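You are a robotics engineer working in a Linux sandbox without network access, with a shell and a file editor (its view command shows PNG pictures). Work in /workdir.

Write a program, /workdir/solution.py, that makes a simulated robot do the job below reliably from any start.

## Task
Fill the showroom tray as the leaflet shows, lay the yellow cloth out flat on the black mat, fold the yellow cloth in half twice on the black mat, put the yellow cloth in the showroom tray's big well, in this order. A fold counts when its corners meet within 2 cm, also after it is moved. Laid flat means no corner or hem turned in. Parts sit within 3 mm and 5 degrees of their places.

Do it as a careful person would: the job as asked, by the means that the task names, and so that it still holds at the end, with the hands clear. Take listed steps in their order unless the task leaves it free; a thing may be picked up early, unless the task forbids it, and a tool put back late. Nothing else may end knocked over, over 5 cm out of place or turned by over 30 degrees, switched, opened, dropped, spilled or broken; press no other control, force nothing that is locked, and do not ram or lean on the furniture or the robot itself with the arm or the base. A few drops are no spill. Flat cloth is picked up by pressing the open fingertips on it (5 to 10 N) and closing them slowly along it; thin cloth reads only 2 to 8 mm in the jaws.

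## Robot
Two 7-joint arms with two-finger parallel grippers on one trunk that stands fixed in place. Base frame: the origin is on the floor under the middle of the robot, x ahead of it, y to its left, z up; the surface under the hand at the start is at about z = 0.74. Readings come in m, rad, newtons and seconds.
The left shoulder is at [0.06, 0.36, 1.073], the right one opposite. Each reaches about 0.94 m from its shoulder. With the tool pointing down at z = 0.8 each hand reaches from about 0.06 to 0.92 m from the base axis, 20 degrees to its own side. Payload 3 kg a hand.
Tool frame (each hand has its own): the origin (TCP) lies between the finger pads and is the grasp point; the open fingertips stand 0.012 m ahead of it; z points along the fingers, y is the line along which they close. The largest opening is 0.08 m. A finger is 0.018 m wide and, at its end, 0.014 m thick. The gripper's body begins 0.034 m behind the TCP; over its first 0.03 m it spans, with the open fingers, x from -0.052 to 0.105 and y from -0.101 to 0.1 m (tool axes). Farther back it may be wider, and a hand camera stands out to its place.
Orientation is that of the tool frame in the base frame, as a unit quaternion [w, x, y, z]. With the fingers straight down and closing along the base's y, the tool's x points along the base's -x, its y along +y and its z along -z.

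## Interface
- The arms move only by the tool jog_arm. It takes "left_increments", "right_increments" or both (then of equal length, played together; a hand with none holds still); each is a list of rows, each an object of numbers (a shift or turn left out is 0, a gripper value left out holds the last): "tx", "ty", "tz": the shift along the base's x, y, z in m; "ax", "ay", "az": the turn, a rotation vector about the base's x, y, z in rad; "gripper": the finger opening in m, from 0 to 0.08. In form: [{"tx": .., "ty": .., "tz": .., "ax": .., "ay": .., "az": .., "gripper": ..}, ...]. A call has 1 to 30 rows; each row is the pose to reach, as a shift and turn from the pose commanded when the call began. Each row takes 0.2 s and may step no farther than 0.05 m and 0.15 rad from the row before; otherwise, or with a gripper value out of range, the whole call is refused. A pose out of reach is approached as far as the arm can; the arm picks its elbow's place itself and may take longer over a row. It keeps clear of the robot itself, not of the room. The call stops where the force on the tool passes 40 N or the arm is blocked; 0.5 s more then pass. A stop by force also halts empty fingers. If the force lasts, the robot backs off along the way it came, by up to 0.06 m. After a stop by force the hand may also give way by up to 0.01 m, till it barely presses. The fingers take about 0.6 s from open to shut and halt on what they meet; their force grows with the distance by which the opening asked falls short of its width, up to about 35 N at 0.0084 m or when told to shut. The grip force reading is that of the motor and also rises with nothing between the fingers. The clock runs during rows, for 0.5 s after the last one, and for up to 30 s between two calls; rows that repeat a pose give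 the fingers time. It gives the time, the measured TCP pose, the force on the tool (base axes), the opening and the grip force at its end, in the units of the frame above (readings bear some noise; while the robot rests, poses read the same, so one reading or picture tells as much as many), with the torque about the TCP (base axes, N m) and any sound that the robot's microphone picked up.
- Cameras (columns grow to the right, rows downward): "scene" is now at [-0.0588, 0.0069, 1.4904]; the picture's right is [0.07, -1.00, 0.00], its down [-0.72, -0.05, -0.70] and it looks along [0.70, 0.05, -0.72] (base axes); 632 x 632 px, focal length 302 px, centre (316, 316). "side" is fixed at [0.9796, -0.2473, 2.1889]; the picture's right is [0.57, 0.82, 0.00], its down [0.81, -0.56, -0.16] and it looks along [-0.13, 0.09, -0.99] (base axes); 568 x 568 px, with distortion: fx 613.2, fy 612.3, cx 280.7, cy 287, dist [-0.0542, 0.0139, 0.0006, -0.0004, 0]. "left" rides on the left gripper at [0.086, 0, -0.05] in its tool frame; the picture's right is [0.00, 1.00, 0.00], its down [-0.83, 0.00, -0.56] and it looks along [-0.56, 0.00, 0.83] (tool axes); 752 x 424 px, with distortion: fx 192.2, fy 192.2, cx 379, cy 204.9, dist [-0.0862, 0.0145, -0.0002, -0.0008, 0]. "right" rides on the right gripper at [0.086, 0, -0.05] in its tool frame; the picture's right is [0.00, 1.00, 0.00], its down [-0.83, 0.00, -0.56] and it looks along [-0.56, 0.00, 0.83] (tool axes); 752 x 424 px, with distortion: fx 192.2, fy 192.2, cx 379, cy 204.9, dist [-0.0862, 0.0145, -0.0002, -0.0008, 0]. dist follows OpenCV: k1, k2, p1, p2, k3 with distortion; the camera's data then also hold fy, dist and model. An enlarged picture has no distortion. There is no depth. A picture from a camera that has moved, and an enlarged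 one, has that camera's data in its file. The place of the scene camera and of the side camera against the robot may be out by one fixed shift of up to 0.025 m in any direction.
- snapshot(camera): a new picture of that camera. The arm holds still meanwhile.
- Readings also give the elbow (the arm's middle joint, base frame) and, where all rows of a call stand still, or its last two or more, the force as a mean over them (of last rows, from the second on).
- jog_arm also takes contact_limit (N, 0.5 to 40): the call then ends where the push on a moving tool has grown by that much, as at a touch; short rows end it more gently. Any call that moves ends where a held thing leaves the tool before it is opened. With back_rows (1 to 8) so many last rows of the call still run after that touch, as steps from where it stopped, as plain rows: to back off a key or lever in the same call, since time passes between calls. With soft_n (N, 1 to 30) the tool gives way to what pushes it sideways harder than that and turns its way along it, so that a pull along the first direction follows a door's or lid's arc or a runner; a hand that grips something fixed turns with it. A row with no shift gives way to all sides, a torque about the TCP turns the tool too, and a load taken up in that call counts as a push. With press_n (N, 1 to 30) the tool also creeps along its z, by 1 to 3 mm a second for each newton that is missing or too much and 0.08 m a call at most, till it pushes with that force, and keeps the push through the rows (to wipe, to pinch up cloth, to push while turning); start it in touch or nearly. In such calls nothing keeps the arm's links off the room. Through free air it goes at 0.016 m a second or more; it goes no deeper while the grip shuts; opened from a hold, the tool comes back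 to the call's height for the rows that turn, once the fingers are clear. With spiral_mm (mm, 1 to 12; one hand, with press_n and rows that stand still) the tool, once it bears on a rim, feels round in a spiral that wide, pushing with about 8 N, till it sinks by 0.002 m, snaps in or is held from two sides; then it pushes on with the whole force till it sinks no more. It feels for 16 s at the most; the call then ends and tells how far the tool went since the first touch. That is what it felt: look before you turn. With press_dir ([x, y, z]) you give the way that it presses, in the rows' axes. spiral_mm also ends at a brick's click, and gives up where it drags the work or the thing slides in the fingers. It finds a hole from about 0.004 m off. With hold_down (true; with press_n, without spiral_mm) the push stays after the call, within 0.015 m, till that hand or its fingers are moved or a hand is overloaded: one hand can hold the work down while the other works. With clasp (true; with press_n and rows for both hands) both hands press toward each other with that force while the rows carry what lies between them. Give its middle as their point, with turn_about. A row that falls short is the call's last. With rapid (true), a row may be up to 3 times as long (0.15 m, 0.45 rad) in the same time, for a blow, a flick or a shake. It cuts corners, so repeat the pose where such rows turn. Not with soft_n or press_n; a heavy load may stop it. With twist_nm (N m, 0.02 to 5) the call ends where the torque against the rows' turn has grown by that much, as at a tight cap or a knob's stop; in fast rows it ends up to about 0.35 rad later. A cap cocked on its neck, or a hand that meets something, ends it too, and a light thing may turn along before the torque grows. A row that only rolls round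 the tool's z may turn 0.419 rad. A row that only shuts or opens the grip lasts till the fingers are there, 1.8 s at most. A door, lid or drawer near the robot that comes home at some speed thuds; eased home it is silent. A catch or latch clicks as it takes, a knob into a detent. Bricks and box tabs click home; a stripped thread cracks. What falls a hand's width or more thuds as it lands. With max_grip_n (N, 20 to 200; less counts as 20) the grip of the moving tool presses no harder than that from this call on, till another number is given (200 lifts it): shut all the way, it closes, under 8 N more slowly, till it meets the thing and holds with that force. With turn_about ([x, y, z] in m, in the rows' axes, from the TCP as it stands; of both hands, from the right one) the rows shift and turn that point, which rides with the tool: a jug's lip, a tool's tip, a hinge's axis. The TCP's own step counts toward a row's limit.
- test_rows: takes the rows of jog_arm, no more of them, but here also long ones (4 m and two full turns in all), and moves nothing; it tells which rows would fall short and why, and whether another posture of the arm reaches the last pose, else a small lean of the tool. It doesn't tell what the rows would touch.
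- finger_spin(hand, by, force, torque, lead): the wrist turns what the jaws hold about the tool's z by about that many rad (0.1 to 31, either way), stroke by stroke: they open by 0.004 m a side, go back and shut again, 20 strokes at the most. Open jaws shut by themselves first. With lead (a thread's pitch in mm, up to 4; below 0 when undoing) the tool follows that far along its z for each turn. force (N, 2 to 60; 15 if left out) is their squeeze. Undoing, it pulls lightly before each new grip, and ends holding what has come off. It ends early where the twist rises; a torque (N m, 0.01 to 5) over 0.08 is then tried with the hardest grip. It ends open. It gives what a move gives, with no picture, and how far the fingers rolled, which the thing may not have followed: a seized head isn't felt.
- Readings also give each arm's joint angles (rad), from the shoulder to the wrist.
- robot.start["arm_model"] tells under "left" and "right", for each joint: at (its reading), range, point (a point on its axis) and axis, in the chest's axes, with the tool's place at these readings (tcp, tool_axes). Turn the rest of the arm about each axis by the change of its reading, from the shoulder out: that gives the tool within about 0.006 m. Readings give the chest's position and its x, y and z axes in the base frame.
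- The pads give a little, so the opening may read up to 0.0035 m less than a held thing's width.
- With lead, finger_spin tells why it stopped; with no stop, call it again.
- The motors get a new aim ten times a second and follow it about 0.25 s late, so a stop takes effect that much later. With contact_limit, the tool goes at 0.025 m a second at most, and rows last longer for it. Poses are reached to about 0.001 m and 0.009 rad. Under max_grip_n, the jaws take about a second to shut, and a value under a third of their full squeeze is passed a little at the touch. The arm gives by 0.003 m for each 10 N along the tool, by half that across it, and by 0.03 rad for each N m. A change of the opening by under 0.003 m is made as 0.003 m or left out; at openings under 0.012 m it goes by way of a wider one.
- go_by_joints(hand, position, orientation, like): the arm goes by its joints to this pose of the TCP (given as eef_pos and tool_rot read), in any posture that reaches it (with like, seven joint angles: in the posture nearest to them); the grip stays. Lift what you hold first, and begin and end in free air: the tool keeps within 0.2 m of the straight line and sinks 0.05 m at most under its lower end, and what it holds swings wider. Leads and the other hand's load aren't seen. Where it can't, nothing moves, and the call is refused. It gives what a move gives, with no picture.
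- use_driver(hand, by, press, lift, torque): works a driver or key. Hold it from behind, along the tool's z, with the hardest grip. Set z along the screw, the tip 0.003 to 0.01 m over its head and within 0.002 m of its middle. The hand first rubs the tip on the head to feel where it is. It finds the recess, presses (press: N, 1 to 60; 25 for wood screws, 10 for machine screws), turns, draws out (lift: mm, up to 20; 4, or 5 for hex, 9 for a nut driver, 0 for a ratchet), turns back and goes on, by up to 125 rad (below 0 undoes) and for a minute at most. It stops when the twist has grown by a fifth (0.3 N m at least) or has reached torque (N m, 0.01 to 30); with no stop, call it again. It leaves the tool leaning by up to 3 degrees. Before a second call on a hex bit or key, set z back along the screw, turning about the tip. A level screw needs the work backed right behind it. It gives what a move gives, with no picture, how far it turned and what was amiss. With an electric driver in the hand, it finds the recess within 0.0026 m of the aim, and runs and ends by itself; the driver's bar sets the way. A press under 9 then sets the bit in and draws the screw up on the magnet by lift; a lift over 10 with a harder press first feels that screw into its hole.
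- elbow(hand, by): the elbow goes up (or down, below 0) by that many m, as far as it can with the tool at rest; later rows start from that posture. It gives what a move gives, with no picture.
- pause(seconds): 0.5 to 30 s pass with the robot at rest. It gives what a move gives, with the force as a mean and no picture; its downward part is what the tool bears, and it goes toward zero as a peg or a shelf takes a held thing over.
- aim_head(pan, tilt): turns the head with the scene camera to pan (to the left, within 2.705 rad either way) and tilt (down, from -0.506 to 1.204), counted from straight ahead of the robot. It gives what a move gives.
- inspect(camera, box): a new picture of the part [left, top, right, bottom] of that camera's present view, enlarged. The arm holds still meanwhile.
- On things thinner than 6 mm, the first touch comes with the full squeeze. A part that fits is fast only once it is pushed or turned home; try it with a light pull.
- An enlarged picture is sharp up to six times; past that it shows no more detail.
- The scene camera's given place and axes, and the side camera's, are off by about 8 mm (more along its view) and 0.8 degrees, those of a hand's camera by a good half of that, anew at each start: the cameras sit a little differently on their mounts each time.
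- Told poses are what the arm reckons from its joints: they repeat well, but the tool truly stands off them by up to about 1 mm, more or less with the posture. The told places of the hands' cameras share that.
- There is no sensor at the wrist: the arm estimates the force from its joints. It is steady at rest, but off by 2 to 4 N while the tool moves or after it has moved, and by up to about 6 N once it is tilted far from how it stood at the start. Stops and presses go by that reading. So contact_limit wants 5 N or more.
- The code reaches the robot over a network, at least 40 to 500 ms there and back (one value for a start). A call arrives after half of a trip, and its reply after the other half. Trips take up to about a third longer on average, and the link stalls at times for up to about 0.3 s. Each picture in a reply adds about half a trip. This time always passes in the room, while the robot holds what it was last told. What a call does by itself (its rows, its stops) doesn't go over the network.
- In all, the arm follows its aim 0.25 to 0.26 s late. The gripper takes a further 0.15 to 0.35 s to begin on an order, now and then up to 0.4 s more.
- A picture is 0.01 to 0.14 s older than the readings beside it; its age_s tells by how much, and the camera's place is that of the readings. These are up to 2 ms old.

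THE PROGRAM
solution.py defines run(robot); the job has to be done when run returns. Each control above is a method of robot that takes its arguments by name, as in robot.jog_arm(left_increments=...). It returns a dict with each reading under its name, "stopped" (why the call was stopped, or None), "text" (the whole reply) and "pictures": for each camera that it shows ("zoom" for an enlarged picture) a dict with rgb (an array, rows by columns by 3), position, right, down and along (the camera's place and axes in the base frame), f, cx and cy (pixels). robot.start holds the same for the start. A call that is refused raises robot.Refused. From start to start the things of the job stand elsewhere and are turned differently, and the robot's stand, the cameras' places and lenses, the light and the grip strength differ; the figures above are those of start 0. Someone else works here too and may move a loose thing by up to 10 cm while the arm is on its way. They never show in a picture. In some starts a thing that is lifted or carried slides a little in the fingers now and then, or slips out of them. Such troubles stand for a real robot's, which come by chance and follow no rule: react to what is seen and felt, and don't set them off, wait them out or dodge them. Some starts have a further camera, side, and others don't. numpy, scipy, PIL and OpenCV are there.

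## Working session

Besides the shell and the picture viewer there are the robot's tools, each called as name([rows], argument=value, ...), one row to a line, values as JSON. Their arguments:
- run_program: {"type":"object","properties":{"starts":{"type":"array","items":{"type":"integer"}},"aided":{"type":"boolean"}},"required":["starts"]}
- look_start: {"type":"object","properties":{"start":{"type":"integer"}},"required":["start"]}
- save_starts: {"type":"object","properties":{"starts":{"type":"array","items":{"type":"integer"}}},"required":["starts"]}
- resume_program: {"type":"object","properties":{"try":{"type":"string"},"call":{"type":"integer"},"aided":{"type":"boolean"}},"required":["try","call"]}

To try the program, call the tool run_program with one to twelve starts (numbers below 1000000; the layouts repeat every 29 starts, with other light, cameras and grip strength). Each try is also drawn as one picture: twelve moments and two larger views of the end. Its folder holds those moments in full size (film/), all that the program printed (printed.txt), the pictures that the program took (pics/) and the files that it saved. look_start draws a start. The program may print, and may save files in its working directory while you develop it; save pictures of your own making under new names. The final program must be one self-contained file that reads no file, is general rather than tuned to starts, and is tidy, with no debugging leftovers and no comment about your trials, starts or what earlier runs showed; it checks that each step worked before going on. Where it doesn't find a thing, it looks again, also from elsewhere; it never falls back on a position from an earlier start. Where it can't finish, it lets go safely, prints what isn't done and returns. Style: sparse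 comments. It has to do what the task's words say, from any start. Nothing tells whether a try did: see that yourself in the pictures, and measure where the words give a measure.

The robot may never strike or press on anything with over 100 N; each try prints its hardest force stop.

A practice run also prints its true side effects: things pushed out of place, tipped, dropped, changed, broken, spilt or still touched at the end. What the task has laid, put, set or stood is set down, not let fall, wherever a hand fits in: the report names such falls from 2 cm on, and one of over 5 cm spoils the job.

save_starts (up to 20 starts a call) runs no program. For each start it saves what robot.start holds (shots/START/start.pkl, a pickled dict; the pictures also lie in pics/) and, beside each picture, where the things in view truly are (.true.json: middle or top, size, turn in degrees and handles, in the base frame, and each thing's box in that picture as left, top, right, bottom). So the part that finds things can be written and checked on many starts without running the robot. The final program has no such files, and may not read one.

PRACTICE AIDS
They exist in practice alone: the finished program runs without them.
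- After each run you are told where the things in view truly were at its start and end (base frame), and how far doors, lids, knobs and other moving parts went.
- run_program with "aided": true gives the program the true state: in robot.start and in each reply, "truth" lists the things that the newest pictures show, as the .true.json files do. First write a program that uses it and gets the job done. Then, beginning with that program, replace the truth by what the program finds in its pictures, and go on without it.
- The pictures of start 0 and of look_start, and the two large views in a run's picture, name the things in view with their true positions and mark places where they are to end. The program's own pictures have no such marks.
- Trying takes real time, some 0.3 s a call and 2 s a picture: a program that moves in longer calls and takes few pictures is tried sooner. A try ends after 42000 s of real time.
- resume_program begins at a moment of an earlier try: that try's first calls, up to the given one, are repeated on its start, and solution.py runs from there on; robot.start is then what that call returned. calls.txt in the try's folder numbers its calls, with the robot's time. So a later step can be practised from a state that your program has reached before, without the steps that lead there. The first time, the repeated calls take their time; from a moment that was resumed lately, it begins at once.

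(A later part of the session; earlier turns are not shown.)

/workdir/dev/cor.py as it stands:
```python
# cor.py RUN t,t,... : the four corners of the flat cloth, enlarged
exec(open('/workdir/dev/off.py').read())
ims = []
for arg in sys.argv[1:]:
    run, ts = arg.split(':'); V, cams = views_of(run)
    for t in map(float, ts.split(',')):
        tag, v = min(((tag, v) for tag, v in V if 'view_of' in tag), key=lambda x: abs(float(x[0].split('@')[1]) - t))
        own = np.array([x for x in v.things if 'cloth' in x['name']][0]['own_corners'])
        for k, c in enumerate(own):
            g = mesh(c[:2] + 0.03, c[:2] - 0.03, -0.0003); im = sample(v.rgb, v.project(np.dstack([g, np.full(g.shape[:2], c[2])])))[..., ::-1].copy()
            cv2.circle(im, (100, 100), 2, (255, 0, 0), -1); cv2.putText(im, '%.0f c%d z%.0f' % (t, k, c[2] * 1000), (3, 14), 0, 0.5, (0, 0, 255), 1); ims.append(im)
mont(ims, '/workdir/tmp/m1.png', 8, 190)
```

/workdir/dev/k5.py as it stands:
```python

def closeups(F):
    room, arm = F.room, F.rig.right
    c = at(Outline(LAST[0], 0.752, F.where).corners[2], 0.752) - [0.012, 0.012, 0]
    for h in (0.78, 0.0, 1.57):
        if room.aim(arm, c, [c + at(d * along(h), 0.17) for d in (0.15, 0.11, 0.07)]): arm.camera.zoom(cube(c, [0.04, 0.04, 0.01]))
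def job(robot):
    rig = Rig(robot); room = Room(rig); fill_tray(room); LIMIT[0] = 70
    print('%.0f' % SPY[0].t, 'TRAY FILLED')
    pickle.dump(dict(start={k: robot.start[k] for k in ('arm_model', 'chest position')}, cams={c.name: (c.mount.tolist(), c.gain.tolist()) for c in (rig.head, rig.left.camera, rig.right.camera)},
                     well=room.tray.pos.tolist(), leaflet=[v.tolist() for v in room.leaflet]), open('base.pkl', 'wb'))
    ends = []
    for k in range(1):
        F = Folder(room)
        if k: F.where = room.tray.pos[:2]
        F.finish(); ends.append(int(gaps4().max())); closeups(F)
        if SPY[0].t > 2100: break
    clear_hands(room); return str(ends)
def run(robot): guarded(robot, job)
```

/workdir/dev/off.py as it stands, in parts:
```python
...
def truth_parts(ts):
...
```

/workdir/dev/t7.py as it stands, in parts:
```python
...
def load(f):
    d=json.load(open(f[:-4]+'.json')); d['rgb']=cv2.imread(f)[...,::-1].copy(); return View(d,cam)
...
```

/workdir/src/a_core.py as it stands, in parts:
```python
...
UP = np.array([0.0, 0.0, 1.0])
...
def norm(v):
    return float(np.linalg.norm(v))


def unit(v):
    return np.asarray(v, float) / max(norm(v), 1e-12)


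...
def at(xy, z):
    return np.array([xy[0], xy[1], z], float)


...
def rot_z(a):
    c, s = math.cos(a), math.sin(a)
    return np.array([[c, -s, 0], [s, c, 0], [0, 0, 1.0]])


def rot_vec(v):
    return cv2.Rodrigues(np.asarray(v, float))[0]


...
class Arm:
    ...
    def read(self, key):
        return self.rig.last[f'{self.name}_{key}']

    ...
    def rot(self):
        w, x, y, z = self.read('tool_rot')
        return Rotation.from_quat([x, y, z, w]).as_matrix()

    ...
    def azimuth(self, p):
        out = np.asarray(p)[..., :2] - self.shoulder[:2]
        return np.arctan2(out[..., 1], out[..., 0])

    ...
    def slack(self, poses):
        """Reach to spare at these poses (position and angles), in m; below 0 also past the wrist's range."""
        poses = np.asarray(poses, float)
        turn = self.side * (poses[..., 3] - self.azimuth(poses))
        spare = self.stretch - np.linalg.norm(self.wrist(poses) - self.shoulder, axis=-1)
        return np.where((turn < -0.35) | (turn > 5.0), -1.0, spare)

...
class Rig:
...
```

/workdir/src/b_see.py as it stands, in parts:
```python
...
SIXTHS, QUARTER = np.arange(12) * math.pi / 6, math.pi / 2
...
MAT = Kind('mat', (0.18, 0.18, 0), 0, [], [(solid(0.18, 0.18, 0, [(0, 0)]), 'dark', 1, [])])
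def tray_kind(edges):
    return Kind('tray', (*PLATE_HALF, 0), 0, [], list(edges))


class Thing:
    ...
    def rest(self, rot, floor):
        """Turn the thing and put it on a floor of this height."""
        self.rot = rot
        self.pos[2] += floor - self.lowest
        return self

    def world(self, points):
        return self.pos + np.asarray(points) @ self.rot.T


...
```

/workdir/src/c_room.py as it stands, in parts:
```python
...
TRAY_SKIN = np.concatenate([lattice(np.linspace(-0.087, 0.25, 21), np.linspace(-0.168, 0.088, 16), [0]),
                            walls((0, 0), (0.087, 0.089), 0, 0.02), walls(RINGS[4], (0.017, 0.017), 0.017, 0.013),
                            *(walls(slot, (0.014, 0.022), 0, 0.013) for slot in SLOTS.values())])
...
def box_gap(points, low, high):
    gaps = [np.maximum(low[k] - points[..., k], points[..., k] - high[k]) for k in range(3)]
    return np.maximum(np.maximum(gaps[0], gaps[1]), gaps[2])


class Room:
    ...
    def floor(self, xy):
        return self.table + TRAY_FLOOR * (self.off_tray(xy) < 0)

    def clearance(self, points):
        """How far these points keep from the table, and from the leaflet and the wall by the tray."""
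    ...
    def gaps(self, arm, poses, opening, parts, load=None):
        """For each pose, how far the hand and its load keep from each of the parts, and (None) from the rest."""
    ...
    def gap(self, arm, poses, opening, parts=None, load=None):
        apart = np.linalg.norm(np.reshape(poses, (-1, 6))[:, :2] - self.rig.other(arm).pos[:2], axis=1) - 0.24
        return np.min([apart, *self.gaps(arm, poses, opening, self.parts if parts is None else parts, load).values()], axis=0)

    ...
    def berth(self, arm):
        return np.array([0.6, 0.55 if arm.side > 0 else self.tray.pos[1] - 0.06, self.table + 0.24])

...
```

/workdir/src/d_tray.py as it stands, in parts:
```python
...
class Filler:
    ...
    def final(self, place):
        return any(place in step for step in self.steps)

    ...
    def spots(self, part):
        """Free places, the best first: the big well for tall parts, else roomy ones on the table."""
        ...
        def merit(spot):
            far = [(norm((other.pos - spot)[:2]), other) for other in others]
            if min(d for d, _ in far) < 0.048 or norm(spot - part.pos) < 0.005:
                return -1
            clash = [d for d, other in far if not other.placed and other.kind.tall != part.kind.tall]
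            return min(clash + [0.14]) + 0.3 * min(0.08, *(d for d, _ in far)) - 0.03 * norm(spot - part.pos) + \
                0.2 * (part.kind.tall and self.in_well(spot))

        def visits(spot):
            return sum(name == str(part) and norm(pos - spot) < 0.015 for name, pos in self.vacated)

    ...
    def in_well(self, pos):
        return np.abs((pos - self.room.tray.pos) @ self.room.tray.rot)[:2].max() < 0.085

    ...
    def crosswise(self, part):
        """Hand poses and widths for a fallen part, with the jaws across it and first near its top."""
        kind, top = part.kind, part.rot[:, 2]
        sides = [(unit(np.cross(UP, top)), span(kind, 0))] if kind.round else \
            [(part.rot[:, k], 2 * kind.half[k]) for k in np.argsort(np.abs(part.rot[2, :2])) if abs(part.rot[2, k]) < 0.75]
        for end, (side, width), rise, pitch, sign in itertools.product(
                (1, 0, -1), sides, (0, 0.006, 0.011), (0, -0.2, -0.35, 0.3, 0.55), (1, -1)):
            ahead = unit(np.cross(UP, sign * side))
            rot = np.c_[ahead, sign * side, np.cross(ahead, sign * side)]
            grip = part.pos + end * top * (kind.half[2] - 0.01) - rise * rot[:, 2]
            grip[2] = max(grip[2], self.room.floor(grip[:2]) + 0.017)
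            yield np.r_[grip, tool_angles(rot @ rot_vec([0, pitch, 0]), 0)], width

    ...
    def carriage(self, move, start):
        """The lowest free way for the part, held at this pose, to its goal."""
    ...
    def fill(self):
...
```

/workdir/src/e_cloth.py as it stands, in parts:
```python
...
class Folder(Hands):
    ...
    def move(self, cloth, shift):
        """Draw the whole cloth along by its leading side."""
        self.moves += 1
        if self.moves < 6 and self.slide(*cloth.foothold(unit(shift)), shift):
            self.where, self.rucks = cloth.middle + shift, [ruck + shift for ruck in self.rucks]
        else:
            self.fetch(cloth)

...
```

```bash
cd /workdir && ls dev/*.py | tr '\n' ' '; nproc; cat > dev/ps.py <<'E'
exec(open('/workdir/dev/off.py').read())
def note(*a): pass
class FR:
    def __init__(s, k): s.start = pickle.load(open('/workdir/shots/%d/start.pkl' % k, 'rb'))
def setup(k):
    rig = Rig(FR(k)); room = Room(rig); ts = {}
    for f in glob.glob('/workdir/shots/%d/pics/*.true.json' % k):
        for t in true_things(f) if False else json.load(open(f)): ts[json.dumps([t['name'], t.get('centre'), t.get('top')])] = t
    ts = list(ts.values()); w = np.array([t for t in ts if 'well' in t['name']][0]['top'])
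    room.tray = Thing(tray_kind([]), None, w); room.mat = Thing(MAT, None, w + [0.092, 0.575, -0.006]); room.leaflet = np.array([w[0] + 0.3, w[1], 0.74]), np.array([-0.9, 0, 0.44])
    room.parts = truth_parts(ts); rig.last = dict(rig.last)
    for arm in rig.arms: rig.last[arm.name + '_eef_pos'] = room.berth(arm)
    return room, Filler(room)
if __name__ == '__main__' and len(sys.argv) < 2:
    room, F = setup(185 % 29); print(len(room.parts))
    goals = [g for s in F.steps for g in s]; room.parts = [copy.copy(g) for g in goals]
    for p, g in zip(room.parts, goals): p.placed = g
    P = {str(p): p for p in room.parts}
    for n, pos in (('bottle', (0.64, -0.185, 0.78)), ('orange strap pack', (0.738, -0.186, 0.772)), ('purple strap pack', (0.66, -0.085, 0.751))): P[n].pos = np.array(pos); P[n].placed = False
    p = P['purple strap pack']; p.rot = rot_z(-2.41 + QUARTER) @ rot_vec([QUARTER, 0, 0]); print(p.rot[:, 2], F.yard.reshape(-1, 2).tolist())
    arm = room.rig.right; others = [o for o in room.parts if o is not p]
    for pitch in (1.37, 1.22):
      for turn in (0.5, 0.75, 1.0):
        ends = np.array([[*(s + [0, 0, 0.022]), arm.azimuth(s) - turn, pitch, 0] for s in F.spots(p)])
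        g = room.gaps(arm, ends, 0.049, others); print(pitch, turn, len(ends), (arm.slack(ends) > 0.03).sum(), (g[None] > 0.003).sum(), g[None].max(), (room.gap(arm, ends, 0.049, others) > 0.003).sum())
E
python3 dev/ps.py; cat dev/truth.py
```

```text
dev/addbase.py dev/addbase2.py dev/base.py dev/bases.py dev/bases_data.py dev/c1.py dev/c10.py dev/c11.py dev/c12.py dev/c13.py dev/c14.py dev/c15.py dev/c16.py dev/c17.py dev/c18.py dev/c19.py dev/c2.py dev/c20.py dev/c3.py dev/c4.py dev/c5.py dev/c6.py dev/c7.py dev/c8.py dev/c9.py dev/callat.py dev/cl.py dev/cor.py dev/corner.py dev/crop.py dev/cu.py dev/cu2.py dev/cu3.py dev/dbg.py dev/e1.py dev/e10.py dev/e11.py dev/e2.py dev/e3.py dev/e4.py dev/e5.py dev/e6.py dev/e7.py dev/e8.py dev/e9.py dev/ears.py dev/ears2.py dev/ears3.py dev/ed.py dev/el.py dev/ends.py dev/exp.py dev/fr.py dev/grid.py dev/heaps.py dev/hooks.py dev/hp.py dev/ik.py dev/k1.py dev/k2.py dev/k3.py dev/k4.py dev/k5.py dev/lay.py dev/m_cloth.py dev/m_fall.py dev/m_tray.py dev/mont.py dev/off.py dev/own.py dev/pairs.py dev/pick.py dev/q.py dev/q2.py dev/reach.py dev/res.py dev/rt.py dev/s.py dev/stag.py dev/summ.py dev/t1.py dev/t10.py dev/t11.py dev/t12.py dev/t13.py dev/t14.py dev/t15.py dev/t16.py dev/t17.py dev/t18.py dev/t19.py dev/t2.py dev/t20.py dev/t21.py dev/t22.py dev/t23.py dev/t3.py dev/t4.py dev/t5.py dev/t6.py dev/t7.py dev/t8.py dev/t9.py dev/tr.py dev/truth.py dev/u.py dev/u2.py dev/u3.py dev/u4.py dev/u5.py dev/u6.py dev/v.py dev/v1.py dev/vw.py dev/w.py dev/w2.py dev/w3.py dev/w_clamp.py dev/w_tow.py dev/x.py dev/y.py dev/z.py 2
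import json,glob,numpy as np
def things(s):
    th={}
    for f in glob.glob(f'/workdir/shots/{s%29}/pics/*.true.json'):
        for t in json.load(open(f))['things']:
            th[(t['name'],tuple(t.get('centre',t.get('top'))))]=t
    return list(th.values())Traceback (most recent call last):
  File "/workdir/dev/ps.py", line 15, in <module>
    room, F = setup(185 % 29); print(len(room.parts))
              ~~~~~^^^^^^^^^^
  File "/workdir/dev/ps.py", line 8, in setup
    for t in true_things(f) if False else json.load(open(f)): ts[json.dumps([t['name'], t.get('centre'), t.get('top')])] = t
                                                                             ~^^^^^^^^
TypeError: string indices must be integers, not 'str'
```

```bash
cd /workdir && python3 - <<'E'
s=open('dev/ps.py').read()
a=s.index("    for f in glob"); b=s.index("    ts = list(ts.values())")
s=s[:a]+s[b:].replace("ts = list(ts.values())","ts = true_things(k)")
open('dev/ps.py','w').write(s)
E
python3 dev/ps.py
```

```text
13
[-0.7441 -0.6681  0.    ] [[0.8809999823570251, -0.14499999582767487], [0.8479999899864197, -0.03099999949336052], [0.6830000281333923, 0.02199999988079071], [0.5960000157356262, 0.01899999938905239], [0.5950000286102295, -0.05999999865889549], [0.5960000157356262, -0.20100000500679016], [0.6790000200271606, -0.20200000703334808], [0.847000002861023, -0.20399999618530273]]
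1.37 0.5 99 99 0 0.002826071321189622 0
1.37 0.75 99 99 0 0.002826071321189622 0
1.37 1.0 99 93 0 0.002826071321189622 0
1.22 0.5 99 99 88 0.009850788846154097 45
1.22 0.75 99 99 91 0.009850788846154097 56
1.22 1.0 99 95 93 0.009850788846154097 68
```

```bash
cd /workdir && python3 - <<'E'
import sys; sys.path.insert(0,'.')
from dev.ed import sub
sub('src/d_tray.py',
("norm(pos - spot) < 0.015 for name", "norm((pos - spot)[:2]) < 0.03 for name"),
("norm(spot - part.pos) < 0.005:", "norm((spot - part.pos)[:2]) < 0.005:"),
("(0, -0.2, -0.35, 0.3, 0.55)", "(0, -0.25, -0.35, 0.3, 0.55)"))
E
cat >> dev/ps.py <<'E'
elif __name__ == '__main__':
    for seed in range(int(sys.argv[1]), int(sys.argv[2])):
        rng = np.random.default_rng(seed); room, F = setup(seed % 29); log = []; t0 = time.time(); falls = [0]
        def fall(part, goal):
            for _ in range(100):
                xy = (part.pos + rng.uniform() * (goal.pos - part.pos))[:2] + rng.normal(0, 0.03, 2); p = copy.copy(part); p.pos = at(xy, 0)
                tip = [(QUARTER, 0, 0), (0, QUARTER, 0)][rng.uniform() < 0.25] if part.kind.tall else (0, 0, 0)
                p.rest(rot_z(rng.uniform(0, 7)) @ rot_vec(tip), room.floor(xy)); sk = p.world(p.kind.skin)
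                pts = np.concatenate([o.world(o.kind.skin) for o in room.parts if o is not part] + [room.tray.world(TRAY_SKIN[TRAY_SKIN[:, 2] > 0])])
                if box_gap((pts - p.pos) @ p.rot, -p.kind.half, p.kind.half).min() > 0.001 and np.ptp(room.floor(sk[:, :2])) == 0 and room.clearance(sk + 0.01 * UP).min() > 0 and sk[:, 0].min() > room.tray.pos[0] - 0.125:
                    part.pos, part.rot = p.pos, p.rot; log.append('FALL %s %s' % (part, np.round((p.pos - room.tray.pos)[:2], 2))); return
        def make(move):
            part = move.part
            if not F.carriage(move, move.hands[0][1]):
                F.failed += [(move.arm, h[1]) for h in move.hands]; log.append('noway'); return
            F.vacated.append((str(part), part.pos.copy())); part.placed = False; log.append(move.arm.name[0] + part.colour[0] + part.kind.name[0] + '*' * bool(part.fallen))
            if rng.uniform() < 0.1 + 0.15 * part.kind.tall and falls[0] < 3 and not part.fallen: falls[0] += 1; return fall(part, move.goal)
            part.pos, part.rot = move.goal.pos.copy(), move.goal.rot.copy(); part.placed = F.final(move.goal) and move.goal
        def read(w): w.button_known = True; return True
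        def drag(part):
            part.pos[:2] += 0.04 * unit((room.tray.pos[:2] if F.in_well(part.pos) else F.yard.mean((0, 1))) - part.pos[:2]); log.append('DRAG'); return log.count('DRAG') < 4
        F.make, F.read_button, F.unseated, F.drag, room.park = make, read, list, drag, lambda arm: None
        try: F.fill(); end = 'ok'
        except Exception as e: end = repr(e)
        print(seed, end, len(log), '%.0fs' % (time.time() - t0), *log, flush=True)
E
(OMP_NUM_THREADS=1 nohup python3 dev/ps.py 0 60 > tmp/ps.txt 2>&1 &)
python3 - <<'E'
import sys; sys.path.insert(0,'.')
from dev.ed import sub
sub('dev/k5.py', ("; closeups(F)", ""), ("LIMIT[0] = 70", "LIMIT[0] = 99"))
E
dev/mk.sh m_cloth k5; sleep 100; cat tmp/ps.txt
```

```text
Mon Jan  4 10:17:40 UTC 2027
0 ok 29 14s rbc rbc rrs FALL red strap pack [0.18 0.27] ros FALL orange strap pack [0.13 0.21] rps rpw ros* rrs* rrs* rrs* rbc rbc rrw rpw rgw row ros rgs rps FALL purple strap pack [-0.04 -0.05] rps* rrs rps* rps* rps rrs rsb
1 ok 25 9s rbc rbc rgs FALL green strap pack [ 0.03 -0.02] rgs* rgs* rbc rbc rgw row rrw ros rpw rpw rrs FALL red strap pack [-0.05  0.21] rrs* rrs rgs ros rps FALL purple strap pack [-0.04  0.28] rps* rps rsb
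2 ok 31 13s rbc rbc ros rgs FALL green strap pack [0.14 0.17] rgs* rgs* rbc rbc rgw rsb FALL bottle [-0.03  0.27] rgs rsb* rsb* row rrs rrw rrw rsb rpw rpw rps FALL purple strap pack [-0.    0.24] rps* rps rrs ros rsb rgs rsb
3 ok 35 12s rbc FALL charger [0.07 0.24] rbc ros rbc rrs rbc rsb rbc rgw rrw rpw rgs row rps rrs ros rgs FALL green strap pack [-0.04  0.04] rsb rgs* rgs* rgs* rgs* rgs* rgs* rgs* rgs* rgs* rgs* rgs* rgs* rgs* rgs rsb
4 ok 26 12s rbc rbc rsb rbc FALL charger [0.12 0.11] ros rbc rgs FALL green strap pack [0.07 0.23] rgs* rgs* rgs* rps rbc rrw rgw row rrs FALL red strap pack [-0.01  0.13] rrs* rpw rrs rgs ros rps rsb
5 ok 35 12s rbc rbc rbc rsb rbc FALL charger [0.09 0.11] rrs rbc row rgw rpw rrw rgs rrs ros rps rps FALL purple strap pack [-0.02 -0.05] rsb rps* rps* rps* rps* rps* rps FALL purple strap pack [0.13 0.15] rps* rps* rps* rps* rps* rps* rps* rps rsb
6 ok 40 17s rbc rbc rbc rsb rbc rpw rgw rrw rps row ros FALL orange strap pack [-0.    0.29] ros* ros* ros* ros* ros* ros* rgs rps FALL purple strap pack [-0.04 -0.04] rsb ros rps* rps* rps* rps* rps* rps* rps* rps* rps* rps ros lrs rrs FALL red strap pack [0.14 0.24] rrs* rrs rsb
```

run_program(starts=[188,189,190,191,192,193], aided=true)

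```text
start 188: the program ran to its end; ended at 4535 s after 1751 calls; force stops 0; side effects: none; picture: runs/113_start188/film.png
truly, at the start (base frame, m): small cleaner bottle middle [0.621, -0.054, 0.78], turned 127.0 degrees; round watch charger middle [0.776, -0.05, 0.746], turned -115.0 degrees; green watch head middle [0.676, -0.255, 0.745], turned -96.0 degrees; green strap pack middle [0.536, -0.237, 0.772], turned -166.0 degrees; round watch charger middle [0.689, -0.026, 0.746], turned -85.0 degrees; purple watch head middle [0.82, -0.216, 0.745], turned 52.0 degrees; purple strap pack middle [0.69, -0.082, 0.772], turned 6.0 degrees; round watch charger middle [0.747, -0.227, 0.746], turned 96.0 degrees; orange watch head middle [0.67, -0.164, 0.745], turned -96.0 degrees; orange strap pack middle [0.849, -0.054, 0.772], turned 22.0 degrees; round watch charger middle [0.856, -0.138, 0.746], turned -130.0 degrees; red watch head middle [0.564, -0.166, 0.745], turned -177.0 degrees; red strap pack middle [0.582, -0.116, 0.772], turned -7.0 degrees; yellow cloth middle [0.736, 0.245, 0.759], its own corners [[0.75, 0.33, 0.743], [0.72, 0.248, 0.743], [0.691, 0.119, 0.743], [0.673, 0.286, 0.75]], 27% lying open; black mat top [0.73, 0.19, 0.742], turned -90.0 degrees; showroom tray's big well top [0.638, -0.385, 0.748], turned -90.0 degrees
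truly, at the end (base frame, m): small cleaner bottle middle [0.848, -0.525, 0.788], turned 127.0 degrees; round watch charger middle [0.848, -0.474, 0.754], turned -145.0 degrees; green watch head middle [0.77, -0.332, 0.753], turned -90.0 degrees; green strap pack middle [0.574, -0.52, 0.78], turned -90.0 degrees; round watch charger middle [0.848, -0.376, 0.754], turned -25.0 degrees; purple watch head middle [0.769, -0.393, 0.753], turned -90.0 degrees; purple strap pack middle [0.618, -0.52, 0.78], turned 90.0 degrees; round watch charger middle [0.848, -0.325, 0.754], turned 96.0 degrees; orange watch head middle [0.77, -0.456, 0.753], turned -90.0 degrees; orange strap pack middle [0.662, -0.521, 0.78], turned -90.0 degrees; round watch charger middle [0.848, -0.425, 0.754], turned 125.0 degrees; red watch head middle [0.77, -0.518, 0.753], turned -90.0 degrees; red strap pack middle [0.705, -0.52, 0.78], turned -90.0 degrees; yellow cloth middle [0.641, -0.384, 0.752], its own corners [[0.705, -0.32, 0.749], [0.692, -0.34, 0.75], [0.703, -0.325, 0.753], [0.7, -0.33, 0.759]], 24% lying open; black mat top [0.73, 0.19, 0.742], turned -90.0 degrees; showroom tray's big well top [0.638, -0.385, 0.748], turned -90.0 degrees
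[24]

start 189: the program ran to its end; ended at 939 s after 525 calls; force stops 0; side effects: none; picture: runs/113_start189/film.png
truly, at the start (base frame, m): small cleaner bottle middle [0.631, 0.114, 0.78], turned -155.0 degrees; round watch charger middle [0.526, -0.002, 0.746], turned 114.0 degrees; green watch head middle [0.729, -0.092, 0.745], turned -85.0 degrees; green strap pack middle [0.642, -0.013, 0.772], turned 122.0 degrees; round watch charger middle [0.72, 0.128, 0.746], turned 61.0 degrees; purple watch head middle [0.832, 0.003, 0.745], turned -72.0 degrees; purple strap pack middle [0.771, 0.07, 0.772], turned 1.0 degrees; round watch charger middle [0.609, 0.054, 0.746], turned -53.0 degrees; orange watch head middle [0.648, -0.088, 0.745], turned 81.0 degrees; orange strap pack middle [0.858, 0.112, 0.772], turned 80.0 degrees; round watch charger middle [0.729, -0.012, 0.746], turned 17.0 degrees; red watch head middle [0.683, 0.05, 0.745], turned 167.0 degrees; red strap pack middle [0.788, -0.076, 0.772], turned 166.0 degrees; yellow cloth middle [0.728, 0.35, 0.76], its own corners [[0.74, 0.44, 0.743], [0.725, 0.348, 0.742], [0.663, 0.23, 0.743], [0.685, 0.408, 0.747]], 27% lying open; black mat top [0.73, 0.34, 0.742], turned -90.0 degrees; showroom tray's big well top [0.638, -0.235, 0.748], turned -90.0 degrees
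truly, at the end (base frame, m): small cleaner bottle middle [0.848, -0.374, 0.788], turned -153.0 degrees; round watch charger middle [0.848, -0.175, 0.754], turned 114.0 degrees; green watch head middle [0.771, -0.182, 0.753], turned -90.0 degrees; green strap pack middle [0.575, -0.37, 0.78], turned 90.0 degrees; round watch charger middle [0.848, -0.225, 0.754], turned 16.0 degrees; purple watch head middle [0.769, -0.244, 0.753], turned -90.0 degrees; purple strap pack middle [0.618, -0.37, 0.78], turned -90.0 degrees; round watch charger middle [0.848, -0.275, 0.754], turned -35.0 degrees; orange watch head middle [0.77, -0.306, 0.753], turned -90.0 degrees; orange strap pack middle [0.662, -0.371, 0.78], turned 90.0 degrees; round watch charger middle [0.848, -0.326, 0.754], turned 16.0 degrees; red watch head middle [0.77, -0.368, 0.753], turned -90.0 degrees; red strap pack middle [0.706, -0.371, 0.78], turned -90.0 degrees; yellow cloth middle [0.641, -0.241, 0.753], its own corners [[0.703, -0.175, 0.749], [0.702, -0.178, 0.755], [0.697, -0.175, 0.752], [0.705, -0.174, 0.75]], 26% lying open; black mat top [0.73, 0.34, 0.742], turned -90.0 degrees; showroom tray's big well top [0.638, -0.235, 0.748], turned -90.0 degrees
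[8]

start 190: the program ran to its end; ended at 5457 s after 2330 calls; force stops 0; side effects: none; picture: runs/113_start190/film.png
truly, at the start (base frame, m): small cleaner bottle middle [0.596, -0.121, 0.78], turned 139.0 degrees; round watch charger middle [0.568, -0.215, 0.746], turned -52.0 degrees; green watch head middle [0.72, -0.276, 0.745], turned -95.0 degrees; green strap pack middle [0.66, -0.167, 0.772], turned -8.0 degrees; round watch charger middle [0.783, -0.161, 0.746], turned 133.0 degrees; purple watch head middle [0.654, -0.084, 0.745], turned 106.0 degrees; purple strap pack middle [0.716, -0.129, 0.772], turned -176.0 degrees; round watch charger middle [0.868, -0.238, 0.746], turned -79.0 degrees; orange watch head middle [0.863, -0.123, 0.745], turned -88.0 degrees; orange strap pack middle [0.772, -0.086, 0.772], turned 12.0 degrees; round watch charger middle [0.573, -0.302, 0.746], turned -62.0 degrees; red watch head middle [0.646, -0.271, 0.745], turned 135.0 degrees; red strap pack middle [0.71, -0.19, 0.772], turned 80.0 degrees; yellow cloth middle [0.782, 0.144, 0.76], its own corners [[0.809, 0.24, 0.743], [0.756, 0.169, 0.743], [0.695, 0.069, 0.743], [0.708, 0.1, 0.743]], 22% lying open; black mat top [0.73, 0.14, 0.742], turned -90.0 degrees; showroom tray's big well top [0.638, -0.435, 0.748], turned -90.0 degrees
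truly, at the end (base frame, m): small cleaner bottle middle [0.848, -0.575, 0.788], turned 139.0 degrees; round watch charger middle [0.848, -0.475, 0.754], turned -127.0 degrees; green watch head middle [0.77, -0.382, 0.753], turned -90.0 degrees; green strap pack middle [0.574, -0.57, 0.78], turned -90.0 degrees; round watch charger middle [0.847, -0.526, 0.754], turned -55.0 degrees; purple watch head middle [0.77, -0.443, 0.753], turned -90.0 degrees; purple strap pack middle [0.618, -0.571, 0.78], turned -90.0 degrees; round watch charger middle [0.848, -0.425, 0.754], turned -95.0 degrees; orange watch head middle [0.77, -0.506, 0.753], turned -90.0 degrees; orange strap pack middle [0.661, -0.57, 0.78], turned 90.0 degrees; round watch charger middle [0.848, -0.375, 0.754], turned -47.0 degrees; red watch head middle [0.77, -0.569, 0.753], turned -90.0 degrees; red strap pack middle [0.706, -0.571, 0.78], turned 90.0 degrees; yellow cloth middle [0.584, 0.122, 0.734], its own corners [[0.499, 0.205, 0.684], [0.681, 0.247, 0.743], [0.713, -0.01, 0.744], [0.501, -0.012, 0.675]], 72% lying open; black mat top [0.73, 0.14, 0.742], turned -90.0 degrees; showroom tray's big well top [0.638, -0.435, 0.748], turned -90.0 degrees
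Trouble('limit')

start 191: the program ran to its end; ended at 1936 s after 819 calls; force stops 0; side effects: none; picture: runs/113_start191/film.png
truly, at the start (base frame, m): small cleaner bottle middle [0.906, -0.16, 0.78], turned 15.0 degrees; round watch charger middle [0.638, -0.015, 0.746], turned 114.0 degrees; green watch head middle [0.669, -0.243, 0.745], turned -82.0 degrees; green strap pack middle [0.615, -0.084, 0.772], turned -110.0 degrees; round watch charger middle [0.79, -0.057, 0.746], turned -72.0 degrees; purple watch head middle [0.83, -0.139, 0.745], turned -172.0 degrees; purple strap pack middle [0.732, -0.094, 0.772], turned -59.0 degrees; round watch charger middle [0.678, -0.112, 0.746], turned 176.0 degrees; orange watch head middle [0.752, -0.18, 0.745], turned 63.0 degrees; orange strap pack middle [0.901, -0.097, 0.772], turned 146.0 degrees; round watch charger middle [0.559, -0.076, 0.746], turned 95.0 degrees; red watch head middle [0.679, -0.18, 0.745], turned -171.0 degrees; red strap pack middle [0.826, -0.207, 0.772], turned -38.0 degrees; yellow cloth middle [0.728, 0.203, 0.759], its own corners [[0.746, 0.3, 0.743], [0.713, 0.228, 0.743], [0.667, 0.086, 0.743], [0.656, 0.227, 0.747]], 27% lying open; black mat top [0.73, 0.19, 0.742], turned -90.0 degrees; showroom tray's big well top [0.638, -0.385, 0.748], turned -90.0 degrees
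truly, at the end (base frame, m): small cleaner bottle middle [0.848, -0.526, 0.788], turned 0.0 degrees; round watch charger middle [0.849, -0.325, 0.754], turned 174.0 degrees; green watch head middle [0.77, -0.332, 0.753], turned -90.0 degrees; green strap pack middle [0.573, -0.52, 0.78], turned -90.0 degrees; round watch charger middle [0.848, -0.425, 0.754], turned -132.0 degrees; purple watch head middle [0.77, -0.394, 0.753], turned -90.0 degrees; purple strap pack middle [0.618, -0.52, 0.78], turned -90.0 degrees; round watch charger middle [0.848, -0.475, 0.754], turned -49.0 degrees; orange watch head middle [0.77, -0.456, 0.753], turned -90.0 degrees; orange strap pack middle [0.662, -0.519, 0.78], turned 90.0 degrees; round watch charger middle [0.848, -0.376, 0.754], turned 95.0 degrees; red watch head middle [0.77, -0.518, 0.753], turned -91.0 degrees; red strap pack middle [0.706, -0.52, 0.78], turned -90.0 degrees; yellow cloth middle [0.641, -0.394, 0.753], its own corners [[0.699, -0.328, 0.749], [0.705, -0.345, 0.762], [0.707, -0.333, 0.753], [0.698, -0.331, 0.75]], 24% lying open; black mat top [0.73, 0.19, 0.742], turned -90.0 degrees; showroom tray's big well top [0.638, -0.385, 0.748], turned -90.0 degrees
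[22]

start 192: the program ran to its end; ended at 546 s after 342 calls; force stops 0; side effects: none; picture: runs/113_start192/film.png
truly, at the start (base frame, m): small cleaner bottle middle [0.543, -0.011, 0.78], turned -9.0 degrees; round watch charger middle [0.583, -0.109, 0.746], turned -171.0 degrees; green watch head middle [0.754, -0.189, 0.745], turned -84.0 degrees; green strap pack middle [0.752, -0.136, 0.772], turned -10.0 degrees; round watch charger middle [0.671, -0.198, 0.746], turned 59.0 degrees; purple watch head middle [0.899, -0.163, 0.745], turned -111.0 degrees; purple strap pack middle [0.733, -0.005, 0.772], turned 12.0 degrees; round watch charger middle [0.635, 0.034, 0.746], turned -9.0 degrees; orange watch head middle [0.658, -0.131, 0.745], turned 97.0 degrees; orange strap pack middle [0.802, -0.084, 0.772], turned -3.0 degrees; round watch charger middle [0.873, -0.051, 0.746], turned 94.0 degrees; red watch head middle [0.624, -0.03, 0.745], turned 129.0 degrees; red strap pack middle [0.55, 0.047, 0.773], turned -23.0 degrees; yellow cloth middle [0.774, 0.256, 0.762], its own corners [[0.805, 0.35, 0.743], [0.804, 0.256, 0.743], [0.715, 0.13, 0.743], [0.704, 0.281, 0.761]], 24% lying open; black mat top [0.73, 0.24, 0.742], turned -90.0 degrees; showroom tray's big well top [0.638, -0.335, 0.748], turned -90.0 degrees
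truly, at the end (base frame, m): small cleaner bottle middle [0.848, -0.475, 0.788], turned -9.0 degrees; round watch charger middle [0.849, -0.275, 0.754], turned -171.0 degrees; green watch head middle [0.771, -0.281, 0.753], turned -90.0 degrees; green strap pack middle [0.574, -0.469, 0.78], turned 90.0 degrees; round watch charger middle [0.848, -0.324, 0.754], turned 134.0 degrees; purple watch head middle [0.769, -0.344, 0.753], turned -90.0 degrees; purple strap pack middle [0.618, -0.47, 0.78], turned 90.0 degrees; round watch charger middle [0.848, -0.375, 0.754], turned 142.0 degrees; orange watch head middle [0.771, -0.406, 0.753], turned -90.0 degrees; orange strap pack middle [0.663, -0.47, 0.78], turned -90.0 degrees; round watch charger middle [0.848, -0.424, 0.754], turned 4.0 degrees; red watch head middle [0.771, -0.467, 0.753], turned -89.0 degrees; red strap pack middle [0.706, -0.47, 0.78], turned -90.0 degrees; yellow cloth middle [0.774, 0.256, 0.762], its own corners [[0.805, 0.35, 0.743], [0.804, 0.256, 0.743], [0.715, 0.13, 0.743], [0.704, 0.281, 0.761]], 24% lying open; black mat top [0.73, 0.24, 0.742], turned -90.0 degrees; showroom tray's big well top [0.638, -0.335, 0.748], turned -90.0 degrees
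Trouble('no way to get at the red watch head')

start 193: the program ran to its end; ended at 3928 s after 1661 calls; force stops 0; side effects: none; picture: runs/113_start193/film.png
truly, at the start (base frame, m): small cleaner bottle middle [0.609, -0.029, 0.78], turned 157.0 degrees; round watch charger middle [0.826, -0.169, 0.746], turned 31.0 degrees; green watch head middle [0.708, -0.24, 0.745], turned -86.0 degrees; green strap pack middle [0.754, -0.155, 0.772], turned -38.0 degrees; round watch charger middle [0.689, -0.085, 0.746], turned -61.0 degrees; purple watch head middle [0.626, -0.103, 0.745], turned -92.0 degrees; purple strap pack middle [0.689, -0.153, 0.772], turned 107.0 degrees; round watch charger middle [0.552, -0.104, 0.746], turned 155.0 degrees; orange watch head middle [0.571, -0.171, 0.745], turned -92.0 degrees; orange strap pack middle [0.873, -0.111, 0.772], turned -171.0 degrees; round watch charger middle [0.816, -0.237, 0.746], turned 160.0 degrees; red watch head middle [0.648, -0.214, 0.745], turned 173.0 degrees; red strap pack middle [0.802, -0.061, 0.772], turned -152.0 degrees; yellow cloth middle [0.71, 0.222, 0.761], its own corners [[0.738, 0.298, 0.743], [0.691, 0.224, 0.743], [0.661, 0.117, 0.743], [0.657, 0.27, 0.743]], 27% lying open; black mat top [0.73, 0.19, 0.742], turned -90.0 degrees; showroom tray's big well top [0.638, -0.385, 0.748], turned -90.0 degrees
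truly, at the end (base frame, m): small cleaner bottle middle [0.847, -0.525, 0.788], turned 157.0 degrees; round watch charger middle [0.848, -0.475, 0.754], turned -132.0 degrees; green watch head middle [0.77, -0.332, 0.753], turned -90.0 degrees; green strap pack middle [0.573, -0.52, 0.78], turned -90.0 degrees; round watch charger middle [0.848, -0.425, 0.754], turned -60.0 degrees; purple watch head middle [0.77, -0.394, 0.753], turned -90.0 degrees; purple strap pack middle [0.618, -0.521, 0.78], turned 90.0 degrees; round watch charger middle [0.848, -0.325, 0.754], turned 155.0 degrees; orange watch head middle [0.77, -0.455, 0.753], turned -90.0 degrees; orange strap pack middle [0.662, -0.521, 0.78], turned 90.0 degrees; round watch charger middle [0.848, -0.375, 0.754], turned -170.0 degrees; red watch head middle [0.771, -0.518, 0.753], turned -90.0 degrees; red strap pack middle [0.706, -0.521, 0.78], turned 90.0 degrees; yellow cloth middle [0.64, -0.394, 0.753], its own corners [[0.7, -0.326, 0.749], [0.692, -0.346, 0.748], [0.7, -0.328, 0.755], [0.685, -0.34, 0.755]], 26% lying open; black mat top [0.73, 0.19, 0.742], turned -90.0 degrees; showroom tray's big well top [0.638, -0.385, 0.748], turned -90.0 degrees
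[22]
```

```bash
cd /workdir; for s in 188 189 190 191 193; do echo "== $s"; grep -E "MEET|> fold_once|> stow|> shove|LOOK f2|> fetch|FILLED" runs/113_start$s/log.txt | sed -E 's/LOOK f2 ([0-9]+)% at (\[[^]]*\]) sides (\[[^]]*\]) diag \[[^]]*\] dent ([0-9]+) bulge ([0-9]+).*gaps (\[[^]]*\]).*/L2 \3 d\4 b\5 g\6/; s/ +/ /g; s/> stow.*/stow/; s/\[ /[/g' | tr '\n' ';' | cut -c1-1500; echo; echo "spreads $(grep -c '> spread' runs/113_start$s/log.txt)"; done; grep -vE "hand:|lowered|as much|check" runs/113_start192/log.txt | tail -32 | head -16 | cut -c1-170; grep "check red watch" runs/113_start192/log.txt
```

```text
== 188
1282 TRAY FILLED;1614 > fold_once;1759 L2 [142 142 125 141] d0 b11 g[8 6 16 11 14 13];1769 MEET 25 true 16;1910 > fetch;3397 > fold_once;3542 L2 [141 142 126 140] d0 b10 g[20 21 15 10 9 20];3552 MEET 21 true 21;4255 > fold_once;4403 L2 [139 140 125 137] d0 b8 g[17 16 6 16 10 21];4413 MEET 21 true 21;4413 > shove;4448 L2 [139 139 122 132] d1 b10 g[16 19 10 27 17 26];4448 stow;4525 L2 [135 136 120 137] d7 b15 g[24 19 8 15 7 16];4531 MEET 16 true 24;

spreads 37
== 189
476 TRAY FILLED;692 > fold_once;717 > fold_once;833 L2 [136 143 137 142] d2 b5 g[8 3 8 7 9 5];841 MEET 9 true 9;841 > shove;872 L2 [133 142 130 141] d2 b6 g[12 6 8 5 9 10];872 stow;930 L2 [134 137 141 124] d1 b6 g[7 7 8 2 7 7];935 MEET 8 true 8;

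spreads 4
== 190
492 TRAY FILLED;645 > fold_once;773 L2 [142 145 138 139] d1 b6 g[16 13 9 16 13 7];781 MEET 19 true 16;1050 > fold_once;1183 L2 [140 144 114 138] d0 b8 g[13 4 3 9 11 4];1607 > fold_once;1727 L2 [143 143 128 139] d0 b10 g[10 11 20 16 17 10];1736 MEET 28 true 20;1863 > fetch;2061 > fold_once;2191 L2 [142 141 123 137] d1 b10 g[16 22 6 16 17 19];2199 MEET 14 true 22;2199 > shove;2226 L2 [139 144 120 132] d1 b11 g[19 22 8 23 21 18];2226 stow;2291 L2 [140 147 133 128] d0 b10 g[9 20 7 22 20 19];2299 MEET 26 true 22;2299 > fetch;2458 > fetch;

spreads 68
== 191
636 TRAY FILLED;1674 > fold_once;1811 L2 [142 145 140 137] d1 b4 g[13 2 11 2 12 11];1821 MEET 17 true 13;1821 > shove;1856 L2 [135 145 130 135] d0 b6 g[22 11 12 3 14 19];1856 stow;1926 L2 [140 136 130 127] d2 b7 g[22 15 10 3 10 20];1931 MEET 17 true 22;

spreads 17
== 193
548 TRAY FILLED;729 > fetch;3664 > fold_once;3802 L2 [140 144 137 143] d0 b6 g[25 25 18 20 6 14];3812 MEET 8 true 25;3812 > shove;3844 L2 [140 141 128 140] d1 b7 g[26 23 18 22 10 11];3844 stow;3919 L2 [133 144 138 123] d3 b9 g[22 21 19 21 6 12];3924 MEET 6 true 22;

spreads 47
369   down: [0.6 0.3] err [ 1.  -0.4  0.8] yaw 0 tilt 0/0 s0.71 true-goal [-1.6  0.2 -0.8] -90.0
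369 MOVE right red strap pack [ 0.585  -0.3319] yaw -3.7 pitch 0.0 0.0 -> [ 0.7063 -0.4706  0.8003 -4.7145]
   [382.6] stopped in row 4 (right hand): the held thing left the tool; the commanded pose is now the measured one
383   carry failed red strap pack 0.0146 stopped in row 4 (right hand): the held thing left the tool; the commanded pose is now the measured one
388 MOVE right red strap pack [ 0.5843 -0.3314] yaw -3.7 pitch 0.0 0.0 -> [ 0.7063 -0.4706  0.8003 -4.7145]
408   down: [0.7 0.2] err [0.1 0.  0.3] yaw -0 tilt 0/0 s0.79 true-goal [-0.3  0.6 -0.3] -90.0
408 MOVE right purple strap pack [ 0.7335 -0.0053] yaw -3.0 pitch 0.0 0.0 -> [ 0.6183 -0.4704  0.8003 -1.5729]
438   down: [0.2 0.3] err [ 0.5 -0.4  0.3] yaw 180 tilt 0/0 s0.75 true-goal [-0.3  0.4 -0.3] 90.0
438 MOVE right green strap pack [ 0.6392 -0.3908] yaw -1.6 pitch 0.0 0.0 -> [ 0.5743 -0.4703  0.8003 -0.0021]
456   down: [0.4 0.5] err [ 0.4 -0.9  0.3] yaw 179 tilt 0/0 s0.81 true-goal [-0.3  1.3 -0.3] 90.0
456 MOVE right orange strap pack [ 0.6385 -0.2793] yaw -1.6 pitch 0.0 0.0 -> [ 0.6623 -0.4705  0.8003 -3.1437]
476   down: [0.7 0. ] err [ 0.  -0.4  0.3] yaw -0 tilt 0/0 s0.81 true-goal [ 0.7  0.5 -0.3] -90.0
476 MOVE right bottle [ 0.5436 -0.0111] yaw 0.0 pitch 0.2 0.2 -> [ 0.8483 -0.4754  0.8213 -0.0021]
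   [487.4] stopped in row 5 (right hand): the held thing left the tool; the commanded pose is now the measured one
487   carry failed bottle 0.0063 stopped in row 5 (right hand): the held thing left the tool; the commanded pose is now the measured one
493 MOVE right bottle [ 0.5447 -0.0123] yaw -1.0 pitch 0.2 0.2 -> [ 0.8483 -0.4754  0.8213 -1.0493]
524   check red watch head [0.8 4.5] err [-1.  -0.5  0.8] yaw 3 tilt 0/0 s0.24
```

```bash
cd /workdir && cat > dev/sp.sh <<'E'
#!/bin/bash
grep -E "LOOK f0|taut|> move|> fetch|> fold_once|carry failed" /workdir/runs/$1/log.txt | sed -E 's/LOOK f0 ([0-9]+)% at (\[[^]]*\]) sides (\[[^]]*\]) diag \[[^]]*\] dent ([0-9]+) bulge ([0-9]+) short ([0-9]+).*/\1% \3 d\4 b\5 s\6/; s/^[0-9]+ ([0-9]{2})% .*/\1%/; s/^[0-9]+ +(taut|>)//; s/move.*/m/; s/0\.([0-9]+) 0\.[0-9]+ 0\.[0-9]+/w\1/; s/ +/ /g; s/\[ /[/g' | tr '\n' ';' | cut -c1-${2:-1500}; echo
E
chmod +x dev/sp.sh; for s in 191 193 190; do echo == $s; dev/sp.sh 113_start$s 1700; done
```

```text
== 191
31%; w141;61%; w347;49%; w19;44%; m;51%; w202;48%; m;47%; w348;47%; w242;59%; m;1077 100% [253 270 229 265] d3 b34 s33; w221;91%; w231;88%; w232;78%; m;1279 104% [264 276 259 267] d2 b10 s11; w23;94%; w235;82%; m;1411 106% [274 275 263 271] d0 b11 s9; w236;94%; w233;82%; m;1543 106% [265 277 264 272] d0 b13 s5; w236;94%; w237;1652 LOOK f0 82% at [611 154] sides [211 277 203 270] diag [339 347] dent -0 bulge 12 short 57 | open 0.77 gaps [266 223 265 210 352 333] top 0.752; m;1674 106% [273 276 265 270] d0 b12 s6; fold_once;

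== 193
273 carry failed orange watch head 0.0211 stopped in row 4 (right hand): the held thing left the tool; the commanded pose is now the measured one;31%; w142;29%; m;28%; w145;45%; fetch;58%; m;70%; w351;49%; w208;75%; m;98%; w235;92%; w232;87%; w221;75%; m;1132 104% [258 275 256 268] d0 b14 s12; w231;91%; w231;78%; m;1257 104% [272 271 258 256] d2 b17 s12; w214;82%; w224;78%; m;1410 103% [253 274 250 272] d3 b21 s14; w232;94%;1498 carry failed None 0.0 0.0022;63%; w24;87%; w224;79%; m;1668 105% [264 279 261 269] d1 b13 s9; w232;90%; w232;79%; m;1798 104% [272 268 257 261] d0 b17 s15; w225;93%; w25;92%; w231;78%; m;1984 105% [263 279 260 273] d1 b14 s9; w236;90%;2086 carry failed stopped in row 3 (left hand): the force on the tool changed by as much as was asked; the commanded pose now lies on the row's line, as far along as the tool got 0.0068 0.0;25%; w12;35%; w188;75%; w227;79%; m;2321 103% [267 257 264 268] d3 b16 s16; w237;92%; w225;79%; m;2463 104% [268 269 263 256] d0 b16 s13; w226;93%; w233;82%; m;2605 105% [252 276 265 271] d0 b19 s16; w239;94%; w224;80%; m;2741 105% [273 274 260 260] d0 b15 s10; w231;95%; w234;83%; m;2872 105% [263 277 259 272] d0 b13 s6; w237;95%; w239;80%; m;3003 106% [262 272 266 272] d0 b13 s12; w23;94%; w234;80%; m;3130 105% [262 276 259 268] d1 b13 s10; w233;93%; w23;80%; m;3265 105% [263 271 257 272] d1 b15 s13; w234;94%; w234;83%; m;3399 105% [264 278 262 266] d1 b11 s11; w235;94%; w234;82%; m;3529 105% [274 271 264 260] d0 b13 s10; w231;94%; w235;83%; m;3664 105% [264 276 262 271] d0 b11 s7; fold_once;

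== 190
27%; w195;89%; w235;82%; m;645 105% [273 267 271 269] d0 b9 s4; fold_once; w091;59%; w21;79%; m;929 105% [272 252 275 265] d0 b12 s9; w237;94%; w228;82%; m;1050 107% [279 268 277 269] d1 b10 s2; fold_once; w086;55%; w134;55%; w142;51%; w157;59%; w204;73%; m;1485 101% [235 267 269 270] d8 b20 s20; w235;92%; w238;81%; m;1607 107% [274 273 279 269] d0 b5 s3; fold_once; w1;30%; w191;33%; fetch;38%; w35;50%; m;50%; w239;89%; m;2044 103% [270 264 271 265] d3 b8 s10; m;2061 105% [274 266 271 271] d1 b9 s5; fold_once; fetch;31%; w201;41%; w22;48%; fetch;38%; w206;73%; w224;65%; m;97%; w205;96%; w233;78%; m;2781 102% [273 255 242 275] d0 b14 s21; w235;91%; w216;78%; m;2911 101% [279 278 246 243] d1 b19 s22; w213;85%; w236;76%; m;3045 102% [269 246 255 264] d0 b22 s24; w235;89%; w216;79%; m;3171 102% [280 280 244 245] d2 b19 s23; w209;89%; w228;78%; m;3303 102% [270 246 253 273] d0 b17 s24; w232;90%; w219;82%; m;3423 102% [280 278 248 245] d2 b21 s23; w209;81%; w214;78%; m;97%; w213;80%; w222;73%; m;3698 101% [269 254 238 273] d0 b14 s25; w239;90%; w235;85%; m;3826 101% [274 277 234 265] d2 b14 s21; w232;90%; w232;84%; w232;83%; w211;81%; m;99%; w217;89%; w229;76%; m;4215 101% [272 249 242 267] d0 b17 s24; w232;88%; w215;80%; m;4364 100% [280 279 239 245] d1 b15 s24; w211;89%; w235;75%; m;4496 102% [273 242 249 272] d0 b19 s25; w235;88%; w233;82%; w216;74%; w213;76%; w232;73%; m;99%; w232;86%; w232;84%; w207;71%; w229;65%; m;98%; w239;85%; w24;82%; w217;74%; w23;68%; w24;72%; w229;79%; w209;78%;
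```

```bash
cd /workdir && python3 dev/cor.py 113_start191:1279,1674 113_start193:1132,1798,3664 113_start190:2061,2781 113_start188:1614
```

```text
(no output)
```

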